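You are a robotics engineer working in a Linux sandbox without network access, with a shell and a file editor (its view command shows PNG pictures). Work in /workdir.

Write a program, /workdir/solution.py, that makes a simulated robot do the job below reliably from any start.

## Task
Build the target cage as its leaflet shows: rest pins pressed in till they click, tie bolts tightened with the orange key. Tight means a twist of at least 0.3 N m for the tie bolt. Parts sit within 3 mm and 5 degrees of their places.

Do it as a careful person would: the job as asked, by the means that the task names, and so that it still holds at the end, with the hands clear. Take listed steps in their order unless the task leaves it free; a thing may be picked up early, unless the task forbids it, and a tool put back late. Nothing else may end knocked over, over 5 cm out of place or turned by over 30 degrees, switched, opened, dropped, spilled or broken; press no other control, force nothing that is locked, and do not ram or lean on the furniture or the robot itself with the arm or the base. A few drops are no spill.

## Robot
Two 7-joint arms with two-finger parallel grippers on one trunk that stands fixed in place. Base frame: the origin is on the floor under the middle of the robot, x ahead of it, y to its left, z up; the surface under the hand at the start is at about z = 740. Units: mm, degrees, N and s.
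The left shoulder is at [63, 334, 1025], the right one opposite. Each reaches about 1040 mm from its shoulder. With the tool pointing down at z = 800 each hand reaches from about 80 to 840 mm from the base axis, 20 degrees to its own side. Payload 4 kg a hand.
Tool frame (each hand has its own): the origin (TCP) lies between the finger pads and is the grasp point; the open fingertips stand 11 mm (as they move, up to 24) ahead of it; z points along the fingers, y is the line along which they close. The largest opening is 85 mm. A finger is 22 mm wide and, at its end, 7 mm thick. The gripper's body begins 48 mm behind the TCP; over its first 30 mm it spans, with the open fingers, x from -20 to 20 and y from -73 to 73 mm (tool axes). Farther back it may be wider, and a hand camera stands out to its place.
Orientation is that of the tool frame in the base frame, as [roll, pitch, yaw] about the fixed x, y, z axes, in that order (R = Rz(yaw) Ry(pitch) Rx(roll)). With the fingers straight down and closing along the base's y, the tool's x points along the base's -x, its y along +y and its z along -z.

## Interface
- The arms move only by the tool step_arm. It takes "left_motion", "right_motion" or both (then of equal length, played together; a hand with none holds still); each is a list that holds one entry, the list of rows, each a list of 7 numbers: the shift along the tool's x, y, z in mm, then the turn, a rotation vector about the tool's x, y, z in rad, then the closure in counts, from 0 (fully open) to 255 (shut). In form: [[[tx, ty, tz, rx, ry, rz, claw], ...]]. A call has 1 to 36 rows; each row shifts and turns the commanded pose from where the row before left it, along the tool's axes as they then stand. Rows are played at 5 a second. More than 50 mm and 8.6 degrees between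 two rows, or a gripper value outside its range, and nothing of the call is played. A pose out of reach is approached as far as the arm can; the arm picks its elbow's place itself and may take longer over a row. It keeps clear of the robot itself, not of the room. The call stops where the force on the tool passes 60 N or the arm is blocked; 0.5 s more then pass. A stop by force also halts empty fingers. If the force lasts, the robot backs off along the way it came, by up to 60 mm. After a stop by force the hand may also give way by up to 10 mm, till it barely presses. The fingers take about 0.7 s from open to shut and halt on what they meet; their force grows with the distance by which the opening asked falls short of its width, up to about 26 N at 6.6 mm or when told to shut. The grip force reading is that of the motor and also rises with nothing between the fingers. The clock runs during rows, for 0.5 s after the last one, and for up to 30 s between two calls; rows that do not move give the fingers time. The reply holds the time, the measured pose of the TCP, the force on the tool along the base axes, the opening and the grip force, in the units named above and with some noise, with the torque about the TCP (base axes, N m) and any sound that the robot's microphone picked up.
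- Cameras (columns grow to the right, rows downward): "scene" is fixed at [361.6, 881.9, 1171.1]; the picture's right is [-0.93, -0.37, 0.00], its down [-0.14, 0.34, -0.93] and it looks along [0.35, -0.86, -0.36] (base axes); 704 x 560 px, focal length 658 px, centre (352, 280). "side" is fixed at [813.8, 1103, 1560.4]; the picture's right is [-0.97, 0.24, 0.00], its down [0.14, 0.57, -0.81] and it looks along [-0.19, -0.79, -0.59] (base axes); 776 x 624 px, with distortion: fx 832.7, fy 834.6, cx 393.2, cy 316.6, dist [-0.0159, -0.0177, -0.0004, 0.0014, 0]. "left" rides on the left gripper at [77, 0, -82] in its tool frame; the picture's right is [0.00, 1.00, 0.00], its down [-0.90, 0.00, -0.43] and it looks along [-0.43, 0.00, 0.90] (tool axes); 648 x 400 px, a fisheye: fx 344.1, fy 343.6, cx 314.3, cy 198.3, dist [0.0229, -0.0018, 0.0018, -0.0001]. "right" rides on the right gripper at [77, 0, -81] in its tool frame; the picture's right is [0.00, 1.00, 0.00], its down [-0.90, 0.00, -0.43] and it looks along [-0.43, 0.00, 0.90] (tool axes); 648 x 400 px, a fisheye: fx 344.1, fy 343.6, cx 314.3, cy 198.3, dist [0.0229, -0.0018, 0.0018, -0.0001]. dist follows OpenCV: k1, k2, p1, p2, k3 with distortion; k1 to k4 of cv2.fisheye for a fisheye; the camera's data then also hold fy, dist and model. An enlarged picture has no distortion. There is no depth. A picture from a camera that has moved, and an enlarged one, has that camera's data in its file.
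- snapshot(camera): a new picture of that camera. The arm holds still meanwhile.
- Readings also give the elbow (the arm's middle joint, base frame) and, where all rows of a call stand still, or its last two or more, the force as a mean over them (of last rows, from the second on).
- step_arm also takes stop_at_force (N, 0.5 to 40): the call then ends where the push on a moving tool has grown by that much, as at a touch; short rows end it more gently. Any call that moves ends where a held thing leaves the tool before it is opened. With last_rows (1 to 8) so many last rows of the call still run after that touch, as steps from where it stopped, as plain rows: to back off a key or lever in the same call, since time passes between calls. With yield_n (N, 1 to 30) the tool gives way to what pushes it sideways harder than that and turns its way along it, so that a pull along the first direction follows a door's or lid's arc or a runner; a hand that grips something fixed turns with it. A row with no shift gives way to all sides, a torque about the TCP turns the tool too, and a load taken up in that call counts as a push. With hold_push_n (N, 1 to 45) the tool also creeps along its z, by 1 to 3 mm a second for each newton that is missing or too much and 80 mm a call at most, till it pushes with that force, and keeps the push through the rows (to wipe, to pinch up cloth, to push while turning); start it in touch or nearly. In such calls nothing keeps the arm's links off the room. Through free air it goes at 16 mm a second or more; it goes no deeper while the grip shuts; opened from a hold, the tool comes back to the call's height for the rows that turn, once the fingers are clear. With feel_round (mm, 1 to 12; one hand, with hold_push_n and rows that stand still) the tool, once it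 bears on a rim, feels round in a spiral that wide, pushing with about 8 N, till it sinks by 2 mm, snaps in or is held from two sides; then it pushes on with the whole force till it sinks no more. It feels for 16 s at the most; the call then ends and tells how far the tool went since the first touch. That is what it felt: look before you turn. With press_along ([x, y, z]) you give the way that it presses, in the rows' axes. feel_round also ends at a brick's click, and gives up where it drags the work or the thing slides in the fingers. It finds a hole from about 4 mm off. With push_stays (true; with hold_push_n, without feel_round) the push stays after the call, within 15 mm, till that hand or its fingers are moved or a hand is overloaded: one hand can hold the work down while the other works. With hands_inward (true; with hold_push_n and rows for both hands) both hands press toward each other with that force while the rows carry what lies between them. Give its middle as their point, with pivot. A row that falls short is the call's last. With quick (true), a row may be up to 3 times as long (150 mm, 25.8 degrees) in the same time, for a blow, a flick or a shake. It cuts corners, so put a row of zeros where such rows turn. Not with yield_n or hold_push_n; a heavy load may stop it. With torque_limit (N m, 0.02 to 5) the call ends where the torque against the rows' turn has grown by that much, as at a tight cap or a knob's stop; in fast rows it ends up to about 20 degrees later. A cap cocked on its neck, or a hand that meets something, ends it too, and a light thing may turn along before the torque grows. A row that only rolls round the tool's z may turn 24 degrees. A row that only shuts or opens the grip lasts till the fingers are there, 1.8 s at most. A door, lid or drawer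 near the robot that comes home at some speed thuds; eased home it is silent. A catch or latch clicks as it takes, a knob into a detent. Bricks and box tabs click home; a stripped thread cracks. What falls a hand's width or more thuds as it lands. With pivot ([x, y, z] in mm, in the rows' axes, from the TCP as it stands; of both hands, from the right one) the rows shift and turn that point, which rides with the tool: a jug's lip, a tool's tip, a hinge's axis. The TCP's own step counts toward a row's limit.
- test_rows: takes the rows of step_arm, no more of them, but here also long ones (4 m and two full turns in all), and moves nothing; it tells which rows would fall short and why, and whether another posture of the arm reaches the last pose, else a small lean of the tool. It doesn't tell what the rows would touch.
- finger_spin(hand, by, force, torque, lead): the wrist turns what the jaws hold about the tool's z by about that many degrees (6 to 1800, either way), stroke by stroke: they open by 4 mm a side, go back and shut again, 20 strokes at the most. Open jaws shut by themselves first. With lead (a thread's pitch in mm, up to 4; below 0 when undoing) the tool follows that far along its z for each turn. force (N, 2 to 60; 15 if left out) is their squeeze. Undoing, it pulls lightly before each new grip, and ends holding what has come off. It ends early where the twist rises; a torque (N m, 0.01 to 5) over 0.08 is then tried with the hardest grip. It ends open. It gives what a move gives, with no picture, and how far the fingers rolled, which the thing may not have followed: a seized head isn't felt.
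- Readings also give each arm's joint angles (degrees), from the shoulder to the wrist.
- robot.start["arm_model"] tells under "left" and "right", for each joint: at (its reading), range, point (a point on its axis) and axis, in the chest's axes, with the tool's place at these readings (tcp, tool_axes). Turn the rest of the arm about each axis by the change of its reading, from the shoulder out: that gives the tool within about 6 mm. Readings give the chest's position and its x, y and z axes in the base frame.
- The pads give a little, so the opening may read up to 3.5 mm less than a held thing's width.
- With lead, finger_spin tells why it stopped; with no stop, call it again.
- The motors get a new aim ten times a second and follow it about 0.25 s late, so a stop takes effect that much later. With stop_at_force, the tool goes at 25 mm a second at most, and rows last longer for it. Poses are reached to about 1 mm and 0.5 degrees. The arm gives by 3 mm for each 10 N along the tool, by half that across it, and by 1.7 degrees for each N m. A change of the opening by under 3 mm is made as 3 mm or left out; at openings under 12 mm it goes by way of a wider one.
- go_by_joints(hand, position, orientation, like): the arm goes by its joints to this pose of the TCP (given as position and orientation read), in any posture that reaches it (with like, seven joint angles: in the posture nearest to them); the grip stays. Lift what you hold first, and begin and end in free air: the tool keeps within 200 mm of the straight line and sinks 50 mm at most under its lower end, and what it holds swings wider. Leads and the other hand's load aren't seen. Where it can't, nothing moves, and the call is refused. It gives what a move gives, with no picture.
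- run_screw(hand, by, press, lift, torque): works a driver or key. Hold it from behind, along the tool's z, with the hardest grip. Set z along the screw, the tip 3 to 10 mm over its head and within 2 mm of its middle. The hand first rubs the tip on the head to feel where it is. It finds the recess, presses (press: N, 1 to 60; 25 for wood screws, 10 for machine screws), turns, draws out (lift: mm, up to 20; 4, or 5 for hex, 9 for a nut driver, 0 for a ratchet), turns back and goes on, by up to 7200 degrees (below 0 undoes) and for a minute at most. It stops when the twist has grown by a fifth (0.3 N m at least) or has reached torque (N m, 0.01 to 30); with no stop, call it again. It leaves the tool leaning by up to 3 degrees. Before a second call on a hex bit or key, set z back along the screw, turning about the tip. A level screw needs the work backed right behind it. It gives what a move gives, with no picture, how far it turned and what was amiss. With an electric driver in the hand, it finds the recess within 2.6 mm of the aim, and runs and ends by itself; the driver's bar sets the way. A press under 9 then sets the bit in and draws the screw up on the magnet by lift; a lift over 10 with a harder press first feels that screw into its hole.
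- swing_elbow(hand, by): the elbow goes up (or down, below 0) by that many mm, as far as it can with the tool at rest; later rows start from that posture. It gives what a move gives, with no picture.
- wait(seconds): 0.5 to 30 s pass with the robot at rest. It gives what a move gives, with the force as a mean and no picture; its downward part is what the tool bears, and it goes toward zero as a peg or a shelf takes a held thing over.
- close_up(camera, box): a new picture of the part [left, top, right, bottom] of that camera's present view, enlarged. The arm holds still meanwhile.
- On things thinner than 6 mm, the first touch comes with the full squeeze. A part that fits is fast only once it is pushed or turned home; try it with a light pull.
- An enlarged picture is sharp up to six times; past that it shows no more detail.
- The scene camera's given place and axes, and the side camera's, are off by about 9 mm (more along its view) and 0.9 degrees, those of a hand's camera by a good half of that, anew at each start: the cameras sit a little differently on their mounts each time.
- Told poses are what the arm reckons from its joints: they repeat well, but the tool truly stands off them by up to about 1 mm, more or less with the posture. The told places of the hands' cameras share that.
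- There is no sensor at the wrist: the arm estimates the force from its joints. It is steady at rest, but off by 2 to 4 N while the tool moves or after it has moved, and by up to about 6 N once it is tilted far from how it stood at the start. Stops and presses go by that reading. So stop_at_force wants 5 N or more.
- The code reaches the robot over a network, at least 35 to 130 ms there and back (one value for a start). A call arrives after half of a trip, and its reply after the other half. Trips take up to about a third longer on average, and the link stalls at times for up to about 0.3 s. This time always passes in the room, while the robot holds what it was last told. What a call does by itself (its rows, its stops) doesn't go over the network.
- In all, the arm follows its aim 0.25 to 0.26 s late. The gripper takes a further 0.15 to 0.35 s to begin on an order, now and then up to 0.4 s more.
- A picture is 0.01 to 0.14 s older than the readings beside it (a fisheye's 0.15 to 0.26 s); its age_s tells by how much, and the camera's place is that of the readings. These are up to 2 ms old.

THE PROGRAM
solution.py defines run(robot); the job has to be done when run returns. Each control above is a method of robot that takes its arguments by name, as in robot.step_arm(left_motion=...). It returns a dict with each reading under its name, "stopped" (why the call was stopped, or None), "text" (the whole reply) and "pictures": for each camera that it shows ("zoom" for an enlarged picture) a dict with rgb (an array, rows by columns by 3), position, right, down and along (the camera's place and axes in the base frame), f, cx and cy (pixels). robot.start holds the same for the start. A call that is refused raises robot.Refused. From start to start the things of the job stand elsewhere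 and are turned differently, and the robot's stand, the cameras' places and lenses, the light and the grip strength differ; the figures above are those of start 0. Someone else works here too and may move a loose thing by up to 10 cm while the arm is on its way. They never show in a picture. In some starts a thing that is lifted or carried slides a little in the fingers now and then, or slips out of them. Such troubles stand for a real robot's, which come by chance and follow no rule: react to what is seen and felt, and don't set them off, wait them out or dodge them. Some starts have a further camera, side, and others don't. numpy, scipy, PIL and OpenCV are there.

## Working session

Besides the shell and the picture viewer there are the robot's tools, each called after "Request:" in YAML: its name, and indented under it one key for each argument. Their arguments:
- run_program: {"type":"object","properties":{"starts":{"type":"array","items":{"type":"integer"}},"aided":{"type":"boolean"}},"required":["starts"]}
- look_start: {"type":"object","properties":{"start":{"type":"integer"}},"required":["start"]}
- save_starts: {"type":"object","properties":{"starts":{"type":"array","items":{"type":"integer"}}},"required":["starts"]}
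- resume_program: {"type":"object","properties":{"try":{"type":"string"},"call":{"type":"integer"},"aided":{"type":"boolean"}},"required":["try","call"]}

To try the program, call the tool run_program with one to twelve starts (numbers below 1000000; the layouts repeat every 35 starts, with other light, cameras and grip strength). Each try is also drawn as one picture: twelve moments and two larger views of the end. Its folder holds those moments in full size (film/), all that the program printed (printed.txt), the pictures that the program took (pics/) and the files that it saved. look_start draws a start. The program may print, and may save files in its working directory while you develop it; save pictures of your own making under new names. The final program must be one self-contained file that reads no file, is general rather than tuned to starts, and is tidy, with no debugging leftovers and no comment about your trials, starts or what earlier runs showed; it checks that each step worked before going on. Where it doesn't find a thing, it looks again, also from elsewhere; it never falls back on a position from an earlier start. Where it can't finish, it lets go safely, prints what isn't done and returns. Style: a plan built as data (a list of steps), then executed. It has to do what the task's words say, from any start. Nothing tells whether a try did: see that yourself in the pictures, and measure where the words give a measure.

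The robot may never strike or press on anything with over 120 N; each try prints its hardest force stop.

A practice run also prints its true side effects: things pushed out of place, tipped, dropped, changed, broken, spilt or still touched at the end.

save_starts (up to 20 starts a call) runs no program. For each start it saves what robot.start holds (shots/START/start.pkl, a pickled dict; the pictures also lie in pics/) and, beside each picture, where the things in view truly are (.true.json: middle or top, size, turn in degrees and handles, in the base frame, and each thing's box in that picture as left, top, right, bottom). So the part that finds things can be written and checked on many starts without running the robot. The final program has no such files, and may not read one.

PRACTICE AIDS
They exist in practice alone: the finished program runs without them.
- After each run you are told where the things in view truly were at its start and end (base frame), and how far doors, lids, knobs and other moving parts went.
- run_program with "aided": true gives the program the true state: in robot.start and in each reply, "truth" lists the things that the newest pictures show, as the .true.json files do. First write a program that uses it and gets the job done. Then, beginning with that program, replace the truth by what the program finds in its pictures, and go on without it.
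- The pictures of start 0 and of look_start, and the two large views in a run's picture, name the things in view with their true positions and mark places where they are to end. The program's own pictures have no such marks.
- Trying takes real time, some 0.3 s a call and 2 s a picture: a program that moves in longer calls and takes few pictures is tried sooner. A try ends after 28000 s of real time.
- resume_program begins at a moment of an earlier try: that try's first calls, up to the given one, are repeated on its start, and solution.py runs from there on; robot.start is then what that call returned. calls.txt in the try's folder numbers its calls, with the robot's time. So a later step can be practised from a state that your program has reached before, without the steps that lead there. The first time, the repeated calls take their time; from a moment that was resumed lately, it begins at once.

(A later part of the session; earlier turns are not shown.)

Request:
run_program:
  starts: [2,5,6,9,12,15,17,18,20,25,28,33]

```text
start 2: the program ran to its end; ended at 195 s after 98 calls; force stops 0; side effects: none; picture: runs/020_start2/film.png
truly, at the start (base frame, mm): cage base plate middle [665.0, -17.0, 747.0], turned -87.0 degrees; hexagon post middle [859.0, 234.0, 770.0], turned 140.0 degrees; hexagon post middle [455.0, 84.0, 770.0], turned -98.0 degrees; hexagon post middle [452.0, 208.0, 770.0], turned 154.0 degrees; hexagon post middle [473.0, 153.0, 770.0], turned 38.0 degrees; hexagon post middle [630.0, 96.0, 760.0], turned 140.0 degrees; hexagon post middle [757.0, -76.0, 770.0], turned 70.0 degrees; hexagon post middle [553.0, 247.0, 770.0], turned -156.0 degrees; hexagon post middle [725.0, 146.0, 776.0], turned -90.0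 degrees; long cage bar middle [450.0, -77.0, 748.0], turned -102.0 degrees; short cage bar middle [552.0, -91.0, 748.0], turned -90.0 degrees; long cage bar middle [510.0, -36.0, 748.0], turned -90.0 degrees; short cage bar middle [577.0, 29.0, 748.0], turned -90.0 degrees; tie bolt middle [686.0, -208.0, 814.0], turned -95.0 degrees; tie bolt middle [681.0, -271.0, 814.0], turned -95.0 degrees; tie bolt middle [746.0, -213.0, 814.0], turned -95.0 degrees
truly, at the end (base frame, mm): cage base plate middle [665.0, -17.0, 747.0], turned -87.0 degrees; hexagon post middle [859.0, 234.0, 770.0], turned 140.0 degrees; hexagon post middle [455.0, 84.0, 770.0], turned -98.0 degrees; hexagon post middle [452.0, 208.0, 770.0], turned 154.0 degrees; hexagon post middle [473.0, 153.0, 770.0], turned 38.0 degrees; hexagon post middle [630.0, 96.0, 760.0], turned 140.0 degrees; hexagon post middle [757.0, -76.0, 770.0], turned 70.0 degrees; hexagon post middle [553.0, 247.0, 770.0], turned -156.0 degrees; hexagon post middle [725.0, 146.0, 776.0], turned -90.0 degrees; long cage bar middle [450.0, -77.0, 748.0], turned -102.0 degrees; short cage bar middle [552.0, -91.0, 748.0], turned -90.0 degrees; long cage bar middle [510.0, -36.0, 748.0], turned -90.0 degrees; short cage bar middle [577.0, 29.0, 748.0], turned -90.0 degrees; tie bolt middle [686.0, -208.0, 814.0], turned -95.0 degrees; tie bolt middle [681.0, -271.0, 814.0], turned -95.0 degrees; tie bolt middle [746.0, -213.0, 814.0], turned -95.0 degrees
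[ 368|  33|t194|c98|v25] end

start 5: the program ran to its end; ended at 168 s after 95 calls; force stops 0; side effects: none; picture: runs/020_start5/film.png
truly, at the start (base frame, mm): cage base plate middle [693.0, 123.0, 747.0], turned -96.0 degrees; hexagon post middle [748.0, 397.0, 770.0], turned -140.0 degrees; hexagon post middle [438.0, -1.0, 770.0], turned 46.0 degrees; hexagon post middle [586.0, 243.0, 770.0], turned -110.0 degrees; hexagon post middle [449.0, 400.0, 770.0], turned 155.0 degrees; hexagon post middle [584.0, 401.0, 770.0], turned -96.0 degrees; hexagon post middle [494.0, -1.0, 770.0], turned 174.0 degrees; hexagon post middle [855.0, 385.0, 770.0], turned -99.0 degrees; hexagon post middle [746.0, 235.0, 759.0], turned -33.0 degrees; long cage bar middle [470.0, 124.0, 748.0], turned -91.0 degrees; short cage bar middle [593.0, 143.0, 748.0], turned 82.0 degrees; long cage bar middle [530.0, 127.0, 748.0], turned -82.0 degrees; short cage bar middle [450.0, 314.0, 748.0], turned 98.0 degrees; tie bolt middle [595.0, -70.0, 814.0], turned -87.0 degrees; tie bolt middle [598.0, -134.0, 814.0], turned -87.0 degrees; tie bolt middle [655.0, -67.0, 814.0], turned -87.0 degrees
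truly, at the end (base frame, mm): cage base plate middle [693.0, 123.0, 747.0], turned -96.0 degrees; hexagon post middle [748.0, 397.0, 770.0], turned -140.0 degrees; hexagon post middle [438.0, -1.0, 770.0], turned 46.0 degrees; hexagon post middle [586.0, 243.0, 770.0], turned -110.0 degrees; hexagon post middle [449.0, 400.0, 770.0], turned 155.0 degrees; hexagon post middle [584.0, 401.0, 770.0], turned -96.0 degrees; hexagon post middle [494.0, -1.0, 770.0], turned 174.0 degrees; hexagon post middle [855.0, 385.0, 770.0], turned -99.0 degrees; hexagon post middle [746.0, 235.0, 759.0], turned -33.0 degrees; long cage bar middle [470.0, 124.0, 748.0], turned -91.0 degrees; short cage bar middle [593.0, 143.0, 748.0], turned 82.0 degrees; long cage bar middle [530.0, 127.0, 748.0], turned -82.0 degrees; short cage bar middle [450.0, 314.0, 748.0], turned 98.0 degrees; tie bolt middle [595.0, -70.0, 814.0], turned -87.0 degrees; tie bolt middle [598.0, -134.0, 814.0], turned -87.0 degrees; tie bolt middle [655.0, -67.0, 814.0], turned -87.0 degrees
[ 334|  23|t168|c95|v25] end

start 6: the program ran to its end; ended at 209 s after 99 calls; force stops 0; side effects: none; picture: runs/020_start6/film.png
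truly, at the start (base frame, mm): cage base plate middle [626.0, 92.0, 747.0], turned -90.0 degrees; hexagon post middle [548.0, 339.0, 770.0], turned -14.0 degrees; hexagon post middle [382.0, 279.0, 770.0], turned -2.0 degrees; hexagon post middle [440.0, 316.0, 770.0], turned -83.0 degrees; hexagon post middle [714.0, 23.0, 770.0], turned 22.0 degrees; hexagon post middle [615.0, 348.0, 770.0], turned -106.0 degrees; hexagon post middle [529.0, 183.0, 759.0], turned 178.0 degrees; hexagon post middle [716.0, 80.0, 770.0], turned 75.0 degrees; hexagon post middle [800.0, 299.0, 770.0], turned -67.0 degrees; long cage bar middle [408.0, 99.0, 748.0], turned -99.0 degrees; short cage bar middle [533.0, -21.0, 748.0], turned -81.0 degrees; long cage bar middle [465.0, 64.0, 748.0], turned -88.0 degrees; short cage bar middle [537.0, 112.0, 748.0], turned -96.0 degrees; tie bolt middle [569.0, -137.0, 814.0], turned -91.0 degrees; tie bolt middle [567.0, -201.0, 814.0], turned -91.0 degrees; tie bolt middle [629.0, -138.0, 814.0], turned -91.0 degrees
truly, at the end (base frame, mm): cage base plate middle [626.0, 92.0, 747.0], turned -90.0 degrees; hexagon post middle [548.0, 339.0, 770.0], turned -14.0 degrees; hexagon post middle [382.0, 279.0, 770.0], turned -2.0 degrees; hexagon post middle [440.0, 316.0, 770.0], turned -83.0 degrees; hexagon post middle [714.0, 23.0, 770.0], turned 22.0 degrees; hexagon post middle [615.0, 348.0, 770.0], turned -106.0 degrees; hexagon post middle [529.0, 183.0, 759.0], turned 178.0 degrees; hexagon post middle [716.0, 80.0, 770.0], turned 75.0 degrees; hexagon post middle [800.0, 299.0, 770.0], turned -67.0 degrees; long cage bar middle [408.0, 99.0, 748.0], turned -99.0 degrees; short cage bar middle [533.0, -21.0, 748.0], turned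 -81.0 degrees; long cage bar middle [465.0, 64.0, 748.0], turned -88.0 degrees; short cage bar middle [537.0, 112.0, 748.0], turned -96.0 degrees; tie bolt middle [569.0, -137.0, 814.0], turned -91.0 degrees; tie bolt middle [567.0, -201.0, 814.0], turned -91.0 degrees; tie bolt middle [629.0, -138.0, 814.0], turned -91.0 degrees
[ 404|  35|t209|c99|v25] end

start 9: the program ran to its end; ended at 210 s after 101 calls; force stops 0; side effects: none; picture: runs/020_start9/film.png
truly, at the start (base frame, mm): cage base plate middle [654.0, -92.0, 747.0], turned -81.0 degrees; hexagon post middle [536.0, -65.0, 770.0], turned -155.0 degrees; hexagon post middle [427.0, -221.0, 770.0], turned 161.0 degrees; hexagon post middle [552.0, 10.0, 770.0], turned -112.0 degrees; hexagon post middle [776.0, 162.0, 770.0], turned -101.0 degrees; hexagon post middle [370.0, -5.0, 770.0], turned -2.0 degrees; hexagon post middle [681.0, 45.0, 770.0], turned -92.0 degrees; hexagon post middle [386.0, 163.0, 770.0], turned -2.0 degrees; hexagon post middle [546.0, 205.0, 760.0], turned -4.0 degrees; long cage bar middle [421.0, -78.0, 748.0], turned -86.0 degrees; short cage bar middle [553.0, -182.0, 748.0], turned -95.0 degrees; long cage bar middle [473.0, -74.0, 748.0], turned -93.0 degrees; short cage bar middle [409.0, 84.0, 748.0], turned 51.0 degrees; tie bolt middle [625.0, -287.0, 814.0], turned -90.0 degrees; tie bolt middle [625.0, -351.0, 814.0], turned -90.0 degrees; tie bolt middle [685.0, -286.0, 814.0], turned -90.0 degrees
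truly, at the end (base frame, mm): cage base plate middle [654.0, -92.0, 747.0], turned -81.0 degrees; hexagon post middle [536.0, -65.0, 770.0], turned -155.0 degrees; hexagon post middle [427.0, -221.0, 770.0], turned 161.0 degrees; hexagon post middle [552.0, 10.0, 770.0], turned -112.0 degrees; hexagon post middle [776.0, 162.0, 770.0], turned -101.0 degrees; hexagon post middle [370.0, -5.0, 770.0], turned -2.0 degrees; hexagon post middle [681.0, 45.0, 770.0], turned -92.0 degrees; hexagon post middle [386.0, 163.0, 770.0], turned -2.0 degrees; hexagon post middle [546.0, 205.0, 760.0], turned -4.0 degrees; long cage bar middle [421.0, -78.0, 748.0], turned -86.0 degrees; short cage bar middle [553.0, -182.0, 748.0], turned -95.0 degrees; long cage bar middle [473.0, -74.0, 748.0], turned -93.0 degrees; short cage bar middle [409.0, 84.0, 748.0], turned 51.0 degrees; tie bolt middle [625.0, -287.0, 814.0], turned -90.0 degrees; tie bolt middle [625.0, -351.0, 814.0], turned -90.0 degrees; tie bolt middle [685.0, -286.0, 814.0], turned -90.0 degrees
[ 401|  36|t210|c101|v25] end

start 12: the program ran to its end; ended at 117 s after 60 calls; force stops 0; side effects: none; picture: runs/020_start12/film.png
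truly, at the start (base frame, mm): cage base plate middle [545.0, -524.0, 747.0], turned -136.0 degrees; hexagon post middle [485.0, -286.0, 770.0], turned 155.0 degrees; hexagon post middle [548.0, -212.0, 770.0], turned -17.0 degrees; hexagon post middle [461.0, -231.0, 770.0], turned 13.0 degrees; hexagon post middle [880.0, -423.0, 770.0], turned -111.0 degrees; hexagon post middle [675.0, -254.0, 770.0], turned -47.0 degrees; hexagon post middle [673.0, -447.0, 770.0], turned -135.0 degrees; hexagon post middle [728.0, -297.0, 770.0], turned 43.0 degrees; hexagon post middle [572.0, -171.0, 770.0], turned 168.0 degrees; long cage bar middle [346.0, -332.0, 748.0], turned -133.0 degrees; short cage bar middle [238.0, -451.0, 748.0], turned 42.0 degrees; long cage bar middle [404.0, -399.0, 748.0], turned -135.0 degrees; short cage bar middle [490.0, -388.0, 748.0], turned 35.0 degrees; tie bolt middle [380.0, -618.0, 814.0], turned -134.0 degrees; tie bolt middle [336.0, -665.0, 814.0], turned -134.0 degrees; tie bolt middle [423.0, -660.0, 814.0], turned -134.0 degrees
truly, at the end (base frame, mm): cage base plate middle [545.0, -524.0, 747.0], turned -136.0 degrees; hexagon post middle [485.0, -286.0, 770.0], turned 155.0 degrees; hexagon post middle [548.0, -212.0, 770.0], turned -17.0 degrees; hexagon post middle [461.0, -231.0, 770.0], turned 13.0 degrees; hexagon post middle [880.0, -423.0, 770.0], turned -111.0 degrees; hexagon post middle [675.0, -254.0, 770.0], turned -47.0 degrees; hexagon post middle [673.0, -447.0, 770.0], turned -135.0 degrees; hexagon post middle [728.0, -297.0, 770.0], turned 43.0 degrees; hexagon post middle [572.0, -171.0, 770.0], turned 168.0 degrees; long cage bar middle [346.0, -332.0, 748.0], turned -133.0 degrees; short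 cage bar middle [238.0, -451.0, 748.0], turned 42.0 degrees; long cage bar middle [404.0, -399.0, 748.0], turned -135.0 degrees; short cage bar middle [490.0, -388.0, 748.0], turned 35.0 degrees; tie bolt middle [380.0, -618.0, 814.0], turned -134.0 degrees; tie bolt middle [336.0, -665.0, 814.0], turned -134.0 degrees; tie bolt middle [423.0, -660.0, 814.0], turned -134.0 degrees
[ 263|  37|t117|c60|v17] end

start 15: the program ran to its end; ended at 277 s after 126 calls; force stops 0; side effects: none; picture: runs/020_start15/film.png
truly, at the start (base frame, mm): cage base plate middle [686.0, -28.0, 747.0], turned -92.0 degrees; hexagon post middle [438.0, 234.0, 770.0], turned 140.0 degrees; hexagon post middle [720.0, 254.0, 760.0], turned -1.0 degrees; hexagon post middle [664.0, 108.0, 770.0], turned 27.0 degrees; hexagon post middle [762.0, 103.0, 770.0], turned 179.0 degrees; hexagon post middle [876.0, 237.0, 770.0], turned 164.0 degrees; hexagon post middle [476.0, 131.0, 770.0], turned -115.0 degrees; hexagon post middle [786.0, 266.0, 770.0], turned -26.0 degrees; hexagon post middle [494.0, 223.0, 770.0], turned -96.0 degrees; long cage bar middle [459.0, -5.0, 748.0], turned -81.0 degrees; short cage bar middle [589.0, -100.0, 748.0], turned -96.0 degrees; long cage bar middle [531.0, -47.0, 748.0], turned 91.0 degrees; short cage bar middle [580.0, 26.0, 748.0], turned -97.0 degrees; tie bolt middle [676.0, -227.0, 814.0], turned -88.0 degrees; tie bolt middle [679.0, -291.0, 814.0], turned -88.0 degrees; tie bolt middle [736.0, -224.0, 814.0], turned -88.0 degrees
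truly, at the end (base frame, mm): cage base plate middle [686.0, -28.0, 747.0], turned -92.0 degrees; hexagon post middle [438.0, 234.0, 770.0], turned 140.0 degrees; hexagon post middle [720.0, 254.0, 760.0], turned -1.0 degrees; hexagon post middle [664.0, 108.0, 770.0], turned 27.0 degrees; hexagon post middle [762.0, 103.0, 770.0], turned 179.0 degrees; hexagon post middle [876.0, 237.0, 770.0], turned 164.0 degrees; hexagon post middle [476.0, 131.0, 770.0], turned -115.0 degrees; hexagon post middle [786.0, 266.0, 770.0], turned -26.0 degrees; hexagon post middle [494.0, 223.0, 770.0], turned -96.0 degrees; long cage bar middle [459.0, -5.0, 748.0], turned -81.0 degrees; short cage bar middle [589.0, -100.0, 748.0], turned -96.0 degrees; long cage bar middle [531.0, -47.0, 748.0], turned 91.0 degrees; short cage bar middle [580.0, 26.0, 748.0], turned -97.0 degrees; tie bolt middle [676.0, -227.0, 814.0], turned -88.0 degrees; tie bolt middle [679.0, -291.0, 814.0], turned -88.0 degrees; tie bolt middle [736.0, -224.0, 814.0], turned -88.0 degrees
[ 532|  95|t277|c126|v33] end

start 17: the program ran to its end; ended at 249 s after 110 calls; force stops 0; side effects: none; picture: runs/020_start17/film.png
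truly, at the start (base frame, mm): cage base plate middle [678.0, 70.0, 747.0], turned -90.0 degrees; hexagon post middle [536.0, 353.0, 751.0], turned -147.0 degrees; hexagon post middle [777.0, 270.0, 759.0], turned -55.0 degrees; hexagon post middle [610.0, 348.0, 770.0], turned -174.0 degrees; hexagon post middle [499.0, 268.0, 770.0], turned 33.0 degrees; hexagon post middle [655.0, 354.0, 760.0], turned 42.0 degrees; hexagon post middle [761.0, -29.0, 770.0], turned -113.0 degrees; hexagon post middle [441.0, 319.0, 770.0], turned 18.0 degrees; hexagon post middle [829.0, 348.0, 770.0], turned -144.0 degrees; long cage bar middle [436.0, 115.0, 748.0], turned -78.0 degrees; short cage bar middle [584.0, -11.0, 748.0], turned -91.0 degrees; long cage bar middle [518.0, 68.0, 748.0], turned -89.0 degrees; short cage bar middle [588.0, 139.0, 748.0], turned -91.0 degrees; tie bolt middle [599.0, -131.0, 814.0], turned -89.0 degrees; tie bolt middle [601.0, -195.0, 814.0], turned -89.0 degrees; tie bolt middle [659.0, -129.0, 814.0], turned -89.0 degrees
truly, at the end (base frame, mm): cage base plate middle [678.0, 70.0, 747.0], turned -90.0 degrees; hexagon post middle [536.0, 353.0, 751.0], turned -147.0 degrees; hexagon post middle [777.0, 270.0, 759.0], turned -55.0 degrees; hexagon post middle [610.0, 348.0, 770.0], turned -174.0 degrees; hexagon post middle [499.0, 268.0, 770.0], turned 33.0 degrees; hexagon post middle [655.0, 354.0, 760.0], turned 42.0 degrees; hexagon post middle [761.0, -29.0, 770.0], turned -113.0 degrees; hexagon post middle [441.0, 319.0, 770.0], turned 18.0 degrees; hexagon post middle [829.0, 348.0, 770.0], turned -144.0 degrees; long cage bar middle [436.0, 115.0, 748.0], turned -78.0 degrees; short cage bar middle [584.0, -11.0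, 748.0], turned -91.0 degrees; long cage bar middle [518.0, 68.0, 748.0], turned -89.0 degrees; short cage bar middle [588.0, 139.0, 748.0], turned -91.0 degrees; tie bolt middle [599.0, -131.0, 814.0], turned -89.0 degrees; tie bolt middle [601.0, -195.0, 814.0], turned -89.0 degrees; tie bolt middle [659.0, -129.0, 814.0], turned -89.0 degrees
[ 493|  64|t248|c110|v29] end

start 18: the program ran to its end; ended at 172 s after 94 calls; force stops 0; side effects: none; picture: runs/020_start18/film.png
truly, at the start (base frame, mm): cage base plate middle [671.0, -41.0, 747.0], turned -88.0 degrees; hexagon post middle [487.0, 150.0, 770.0], turned 41.0 degrees; hexagon post middle [441.0, 192.0, 770.0], turned -74.0 degrees; hexagon post middle [665.0, 248.0, 770.0], turned -108.0 degrees; hexagon post middle [649.0, 82.0, 756.0], turned -20.0 degrees; hexagon post middle [566.0, 7.0, 770.0], turned 96.0 degrees; hexagon post middle [607.0, 251.0, 770.0], turned 159.0 degrees; hexagon post middle [725.0, 86.0, 751.0], turned 9.0 degrees; hexagon post middle [826.0, 220.0, 770.0], turned -165.0 degrees; long cage bar middle [449.0, 8.0, 748.0], turned -94.0 degrees; short cage bar middle [501.0, 50.0, 748.0], turned -92.0 degrees; long cage bar middle [446.0, -212.0, 748.0], turned -88.0 degrees; short cage bar middle [540.0, -56.0, 748.0], turned -164.0 degrees; tie bolt middle [700.0, -214.0, 814.0], turned -90.0 degrees; tie bolt middle [700.0, -278.0, 814.0], turned -90.0 degrees; tie bolt middle [760.0, -213.0, 814.0], turned -90.0 degrees
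truly, at the end (base frame, mm): cage base plate middle [671.0, -41.0, 747.0], turned -88.0 degrees; hexagon post middle [487.0, 150.0, 770.0], turned 41.0 degrees; hexagon post middle [441.0, 192.0, 770.0], turned -74.0 degrees; hexagon post middle [665.0, 248.0, 770.0], turned -108.0 degrees; hexagon post middle [649.0, 82.0, 756.0], turned -20.0 degrees; hexagon post middle [566.0, 7.0, 770.0], turned 96.0 degrees; hexagon post middle [607.0, 251.0, 770.0], turned 159.0 degrees; hexagon post middle [725.0, 86.0, 751.0], turned 9.0 degrees; hexagon post middle [826.0, 220.0, 770.0], turned -165.0 degrees; long cage bar middle [449.0, 8.0, 748.0], turned -94.0 degrees; short cage bar middle [501.0, 50.0, 748.0], turned -92.0 degrees; long cage bar middle [446.0, -212.0, 748.0], turned -88.0 degrees; short cage bar middle [540.0, -56.0, 748.0], turned -164.0 degrees; tie bolt middle [700.0, -214.0, 814.0], turned -90.0 degrees; tie bolt middle [700.0, -278.0, 814.0], turned -90.0 degrees; tie bolt middle [760.0, -213.0, 814.0], turned -90.0 degrees
[ 328|  19|t172|c94|v25] end

start 20: the program ran to its end; ended at 297 s after 125 calls; force stops 0; side effects: none; picture: runs/020_start20/film.png
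truly, at the start (base frame, mm): cage base plate middle [678.0, -30.0, 747.0], turned -90.0 degrees; hexagon post middle [590.0, 248.0, 770.0], turned 66.0 degrees; hexagon post middle [435.0, 146.0, 770.0], turned -30.0 degrees; hexagon post middle [582.0, 44.0, 770.0], turned 21.0 degrees; hexagon post middle [490.0, 129.0, 770.0], turned 180.0 degrees; hexagon post middle [634.0, 249.0, 770.0], turned 111.0 degrees; hexagon post middle [704.0, 254.0, 760.0], turned 141.0 degrees; hexagon post middle [444.0, 248.0, 770.0], turned 135.0 degrees; hexagon post middle [763.0, -47.0, 770.0], turned -161.0 degrees; long cage bar middle [472.0, -2.0, 748.0], turned -91.0 degrees; short cage bar middle [591.0, -103.0, 748.0], turned -91.0 degrees; long cage bar middle [536.0, -33.0, 748.0], turned -89.0 degrees; short cage bar middle [421.0, -17.0, 748.0], turned 90.0 degrees; tie bolt middle [672.0, -232.0, 814.0], turned -90.0 degrees; tie bolt middle [673.0, -296.0, 814.0], turned -90.0 degrees; tie bolt middle [732.0, -232.0, 814.0], turned -90.0 degrees
truly, at the end (base frame, mm): cage base plate middle [678.0, -30.0, 747.0], turned -90.0 degrees; hexagon post middle [590.0, 248.0, 770.0], turned 66.0 degrees; hexagon post middle [435.0, 146.0, 770.0], turned -30.0 degrees; hexagon post middle [582.0, 44.0, 770.0], turned 21.0 degrees; hexagon post middle [490.0, 129.0, 770.0], turned 180.0 degrees; hexagon post middle [634.0, 249.0, 770.0], turned 111.0 degrees; hexagon post middle [704.0, 254.0, 760.0], turned 141.0 degrees; hexagon post middle [444.0, 248.0, 770.0], turned 135.0 degrees; hexagon post middle [763.0, -47.0, 770.0], turned -161.0 degrees; long cage bar middle [472.0, -2.0, 748.0], turned -91.0 degrees; short cage bar middle [591.0, -103.0, 748.0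], turned -91.0 degrees; long cage bar middle [536.0, -33.0, 748.0], turned -89.0 degrees; short cage bar middle [421.0, -17.0, 748.0], turned 90.0 degrees; tie bolt middle [672.0, -232.0, 814.0], turned -90.0 degrees; tie bolt middle [673.0, -296.0, 814.0], turned -90.0 degrees; tie bolt middle [732.0, -232.0, 814.0], turned -90.0 degrees
[ 545|  93|t297|c125|v33] end

start 25: the program ran to its end; ended at 184 s after 90 calls; force stops 0; side effects: none; picture: runs/020_start25/film.png
truly, at the start (base frame, mm): cage base plate middle [596.0, 7.0, 747.0], turned 82.0 degrees; hexagon post middle [650.0, 159.0, 770.0], turned 30.0 degrees; hexagon post middle [535.0, 296.0, 770.0], turned -32.0 degrees; hexagon post middle [313.0, 136.0, 770.0], turned -143.0 degrees; hexagon post middle [394.0, 201.0, 770.0], turned -117.0 degrees; hexagon post middle [373.0, 273.0, 770.0], turned 129.0 degrees; hexagon post middle [344.0, 220.0, 770.0], turned -137.0 degrees; hexagon post middle [625.0, 254.0, 776.0], turned -90.0 degrees; hexagon post middle [588.0, 136.0, 755.0], turned -166.0 degrees; long cage bar middle [363.0, 24.0, 748.0], turned 93.0 degrees; short cage bar middle [465.0, -43.0, 748.0], turned -92.0 degrees; long cage bar middle [421.0, 46.0, 748.0], turned -91.0 degrees; short cage bar middle [477.0, 86.0, 748.0], turned -76.0 degrees; tie bolt middle [539.0, -151.0, 814.0], turned -84.0 degrees; tie bolt middle [545.0, -214.0, 814.0], turned -84.0 degrees; tie bolt middle [598.0, -145.0, 814.0], turned -84.0 degrees
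truly, at the end (base frame, mm): cage base plate middle [596.0, 7.0, 747.0], turned 82.0 degrees; hexagon post middle [650.0, 159.0, 770.0], turned 30.0 degrees; hexagon post middle [535.0, 296.0, 770.0], turned -32.0 degrees; hexagon post middle [313.0, 136.0, 770.0], turned -143.0 degrees; hexagon post middle [394.0, 201.0, 770.0], turned -117.0 degrees; hexagon post middle [373.0, 273.0, 770.0], turned 129.0 degrees; hexagon post middle [344.0, 220.0, 770.0], turned -137.0 degrees; hexagon post middle [625.0, 254.0, 776.0], turned -90.0 degrees; hexagon post middle [588.0, 136.0, 755.0], turned -166.0 degrees; long cage bar middle [363.0, 24.0, 748.0], turned 93.0 degrees; short cage bar middle [465.0, -43.0, 748.0], turned -92.0 degrees; long cage bar middle [421.0, 46.0, 748.0], turned -91.0 degrees; short cage bar middle [477.0, 86.0, 748.0], turned -76.0 degrees; tie bolt middle [539.0, -151.0, 814.0], turned -84.0 degrees; tie bolt middle [545.0, -214.0, 814.0], turned -84.0 degrees; tie bolt middle [598.0, -145.0, 814.0], turned -84.0 degrees
[ 339|  21|t184|c90|v22] GIVE UP the right arm finds no way: it found no way there; nothing moved
[ 339|  21|t184|c90|v22] end

start 28: the program ran to its end; ended at 214 s after 125 calls; force stops 0; side effects: none; picture: runs/020_start28/film.png
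truly, at the start (base frame, mm): cage base plate middle [693.0, 7.0, 747.0], turned -81.0 degrees; hexagon post middle [609.0, 303.0, 770.0], turned 12.0 degrees; hexagon post middle [684.0, 303.0, 760.0], turned -18.0 degrees; hexagon post middle [488.0, 147.0, 770.0], turned 4.0 degrees; hexagon post middle [485.0, 277.0, 770.0], turned -23.0 degrees; hexagon post middle [736.0, 150.0, 770.0], turned 129.0 degrees; hexagon post middle [828.0, 338.0, 770.0], turned 9.0 degrees; hexagon post middle [725.0, 254.0, 776.0], turned -90.0 degrees; hexagon post middle [649.0, 146.0, 770.0], turned 107.0 degrees; long cage bar middle [473.0, -38.0, 748.0], turned -91.0 degrees; short cage bar middle [580.0, -52.0, 748.0], turned 88.0 degrees; long cage bar middle [518.0, 20.0, 748.0], turned -90.0 degrees; short cage bar middle [579.0, 94.0, 748.0], turned -75.0 degrees; tie bolt middle [690.0, -164.0, 814.0], turned -89.0 degrees; tie bolt middle [691.0, -228.0, 814.0], turned -89.0 degrees; tie bolt middle [750.0, -162.0, 814.0], turned -89.0 degrees
truly, at the end (base frame, mm): cage base plate middle [693.0, 7.0, 747.0], turned -81.0 degrees; hexagon post middle [609.0, 303.0, 770.0], turned 12.0 degrees; hexagon post middle [684.0, 303.0, 760.0], turned -18.0 degrees; hexagon post middle [488.0, 147.0, 770.0], turned 4.0 degrees; hexagon post middle [485.0, 277.0, 770.0], turned -23.0 degrees; hexagon post middle [736.0, 150.0, 770.0], turned 129.0 degrees; hexagon post middle [828.0, 338.0, 770.0], turned 9.0 degrees; hexagon post middle [725.0, 254.0, 776.0], turned -90.0 degrees; hexagon post middle [649.0, 146.0, 770.0], turned 107.0 degrees; long cage bar middle [473.0, -38.0, 748.0], turned -91.0 degrees; short cage bar middle [580.0, -52.0, 748.0], turned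 88.0 degrees; long cage bar middle [518.0, 20.0, 748.0], turned -90.0 degrees; short cage bar middle [579.0, 94.0, 748.0], turned -75.0 degrees; tie bolt middle [690.0, -164.0, 814.0], turned -89.0 degrees; tie bolt middle [691.0, -228.0, 814.0], turned -89.0 degrees; tie bolt middle [750.0, -162.0, 814.0], turned -89.0 degrees
[ 444|  62|t214|c125|v41] end

start 33: the program ran to its end; ended at 208 s after 98 calls; force stops 0; side effects: none; picture: runs/020_start33/film.png
truly, at the start (base frame, mm): cage base plate middle [638.0, 102.0, 747.0], turned -86.0 degrees; hexagon post middle [446.0, 332.0, 770.0], turned -36.0 degrees; hexagon post middle [501.0, 296.0, 776.0], turned -90.0 degrees; hexagon post middle [733.0, 381.0, 770.0], turned 156.0 degrees; hexagon post middle [559.0, 296.0, 776.0], turned -90.0 degrees; hexagon post middle [386.0, 325.0, 770.0], turned 102.0 degrees; hexagon post middle [586.0, 399.0, 770.0], turned 70.0 degrees; hexagon post middle [655.0, 239.0, 751.0], turned 173.0 degrees; hexagon post middle [408.0, 384.0, 770.0], turned 75.0 degrees; long cage bar middle [384.0, -67.0, 748.0], turned 101.0 degrees; short cage bar middle [511.0, 72.0, 748.0], turned -84.0 degrees; long cage bar middle [459.0, 113.0, 748.0], turned 90.0 degrees; short cage bar middle [518.0, 208.0, 748.0], turned -90.0 degrees; tie bolt middle [646.0, -68.0, 814.0], turned -89.0 degrees; tie bolt middle [647.0, -132.0, 814.0], turned -89.0 degrees; tie bolt middle [706.0, -67.0, 814.0], turned -89.0 degrees
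truly, at the end (base frame, mm): cage base plate middle [638.0, 102.0, 747.0], turned -86.0 degrees; hexagon post middle [446.0, 332.0, 770.0], turned -36.0 degrees; hexagon post middle [501.0, 296.0, 776.0], turned -90.0 degrees; hexagon post middle [733.0, 381.0, 770.0], turned 156.0 degrees; hexagon post middle [559.0, 296.0, 776.0], turned -90.0 degrees; hexagon post middle [386.0, 325.0, 770.0], turned 102.0 degrees; hexagon post middle [586.0, 399.0, 770.0], turned 70.0 degrees; hexagon post middle [655.0, 239.0, 751.0], turned 173.0 degrees; hexagon post middle [408.0, 384.0, 770.0], turned 75.0 degrees; long cage bar middle [384.0, -67.0, 748.0], turned 101.0 degrees; short cage bar middle [511.0, 72.0, 748.0], turned -84.0 degrees; long cage bar middle [459.0, 113.0, 748.0], turned 90.0 degrees; short cage bar middle [518.0, 208.0, 748.0], turned -90.0 degrees; tie bolt middle [646.0, -68.0, 814.0], turned -89.0 degrees; tie bolt middle [647.0, -132.0, 814.0], turned -89.0 degrees; tie bolt middle [706.0, -67.0, 814.0], turned -89.0 degrees
[ 397|  36|t208|c98|v25] end
```

```bash
cd /workdir; for s in 2 25 28; do echo == $s; grep -h "unw\|review\|  !\|sight" runs/020_start$s/log.txt | sed 's/^\[ *[0-9]*| *[0-9]*|/[/; s/, / /g' | cut -c1-170; done; grep -c test_rows runs/020*/log.txt | tr '\n' ' '; grep -h "review" runs/020_start{15,17,20}/log.txt | cut -c1-120; sed -n 1,14p runs/020_start2/calls.txt | cut -c1-150
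```

```text
== 2
[t5|c2|v-1] unwind right [-85.8 13.3 -111.6 105.8 12.6 79.4 151.3] [321.3 -267.75 1070.04]
[t13|c3|v-1] unwound right [-35.5 22.7 7.7 71.8 -3.0 85.9 2.9]
[t18|c5|v-1] unwind left [-10.5 -8.9 -15.9 109.7 -2.4 78.9 175.3] [300.1 291.41 1070.02]
[t27|c6|v-1] unwound left [-33.3 22.5 11.1 72.3 -4.2 85.6 3.7]
[t88|c55|v14] unwind left [-0.1 36.7 77.8 73.6 -35.8 95.9 30.5] [423.29 635.81 1079.5]
[t92|c56|v14] unwound left [-33.9 22.5 10.0 72.3 -4.0 85.5 3.3]
[t107|c71|v19] review 10 False {'post': 1}
[t107|c71|v19] review 10 True {}
[t135|c74|v19] unwind right [51.7 35.7 61.1 70.5 129.5 -91.8 -85.5] [534.47 -50.26 1070.51]
[t147|c75|v19] unwound right [-33.4 22.4 10.9 72.4 -4.0 85.4 4.0]
[t166|c87|v22] unwind right [1.1 45.2 93.8 73.4 132.9 -104.2 -140.2] [423.1 -636.17 1079.64]
[t180|c88|v22] unwound right [-32.9 22.5 11.8 72.3 -4.4 85.6 4.3]
== 25
[t4|c2|v-1] unwind right [-34.5 -0.6 -50.7 102.6 -0.5 77.8 163.9] [341.24 -239.56 1069.89]
[t13|c3|v-1] unwound right [-34.6 22.5 9.2 72.0 -3.6 85.9 3.6]
[t17|c5|v-1] unwind left [-40.9 -6.6 -47.1 106.0 -5.0 78.6 175.0] [321.69 267.14 1069.96]
[t26|c6|v-1] unwound left [-34.9 22.4 8.2 72.2 -3.0 85.5 3.0]
[t50|c24|v4] unwind right [-2.1 34.0 71.3 73.1 147.9 -94.0 -152.4] [425.1 -637.0 1079.2]
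[t63|c25|v4] unwound right [-34.8 22.6 8.7 71.8 -3.3 86.1 3.0]
[t107|c58|v14] unwind left [99.4 -50.4 82.5 73.7 -127.4 -105.9 138.8] [423.07 635.84 1079.93]
[t120|c59|v14] unwound left [-32.7 22.3 11.8 72.5 -4.7 85.6 3.8]
[t136|c74|v19] review 10 False {}
[t152|c77|v19] unwind right [16.7 22.3 -12.3 78.3 165.2 -73.3 -107.0] [467.38 -29.25 1069.58]
[t165|c78|v19] unwound right [-34.6 22.4 8.9 72.2 -3.4 85.6 3.4]
[t184|c89|v22] unwind right [0.9 41.7 87.6 73.4 137.5 -100.9 -143.9] [422.7 -636.15 1079.86]
== 28
[t4|c2|v-1] unwind right [-32.3 1.0 -51.1 101.6 0.8 77.7 161.0] [346.23 -232.32 1069.89]
[t13|c3|v-1] unwound right [-34.5 22.5 9.5 72.1 -3.9 85.7 3.8]
[t17|c5|v-1] unwind left [-96.9 14.8 -113.4 106.4 13.5 80.0 160.3] [322.14 317.36 1070.0]
[t26|c6|v-1] unwound left [-35.5 22.7 7.7 71.8 -3.2 86.0 3.1]
[t47|c24|v4] unwind right [-2.8 33.1 69.2 73.0 149.4 -93.5 -153.5] [423.12 -636.1 1079.73]
[t60|c25|v4] unwound right [-34.8 22.4 8.9 72.2 -3.5 85.5 3.4]
[t98|c68|v24] unwind left [-5.7 29.7 60.7 73.6 -25.8 90.6 22.8] [423.32 635.93 1079.66]
[t102|c69|v24] unwound left [-34.0 22.5 10.3 72.1 -4.2 85.7 3.7]
[t122|c90|v30] unwind right [82.7 30.8 57.2 78.3 143.3 -61.6 -153.4] [455.55 135.15 1069.6]
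[t132|c91|v30] unwound right [-34.3 22.4 9.7 72.2 -3.8 85.7 3.8]
[t148|c104|v34] review 10 False {'post': 1}
[t148|c104|v34] review 10 True {'post': 1}
[t189|c116|v38] review 14 True {}
runs/020_start12/log.txt:0 runs/020_start15/log.txt:1 runs/020_start17/log.txt:1 runs/020_start18/log.txt:1 runs/020_start2/log.txt:1 runs/020_start20/log.txt:0 runs/020_start25/log.txt:1 runs/020_start28/log.txt:1 runs/020_start33/log.txt:1 runs/020_start5/log.txt:1 runs/020_start6/log.txt:1 runs/020_start9/log.txt:2 [ 222|  20|t103|c70|v19] review 10 False {'post': 1}
[ 273|  50|t103|c70|v19] review 10 True {'post': 1}
[ 388|  80|t171|c90|v23] review 14 True {'post': 1}
[ 482|  93|t234|c105|v27] review 18 True {}
[ 259|  21|t125|c74|v19] review 10 False {'post': 3}
[ 314|  54|t125|c74|v19] review 10 True {'post': 1}
[ 418|  62|t199|c89|v23] review 14 True {}
[ 257|  20|t116|c73|v19] review 10 False {'post': 1}
[ 292|  49|t116|c73|v19] review 10 True {'post': 1}
[ 397|  77|t178|c88|v23] review 14 True {'post': 1}
[ 488|  91|t241|c103|v27] review 18 True {}
1 2.5 s step_arm
2 5.0 s step_arm
3 13.2 s go_by_joints
4 14.3 s step_arm
5 17.8 s step_arm
6 27.2 s go_by_joints
7 27.8 s test_rows
8 32.2 s step_arm
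9 32.2 s close_up
10 32.5 s test_rows
11 34.5 s step_arm
12 34.5 s close_up
13 34.9 s test_rows
14 37.2 s step_arm
```

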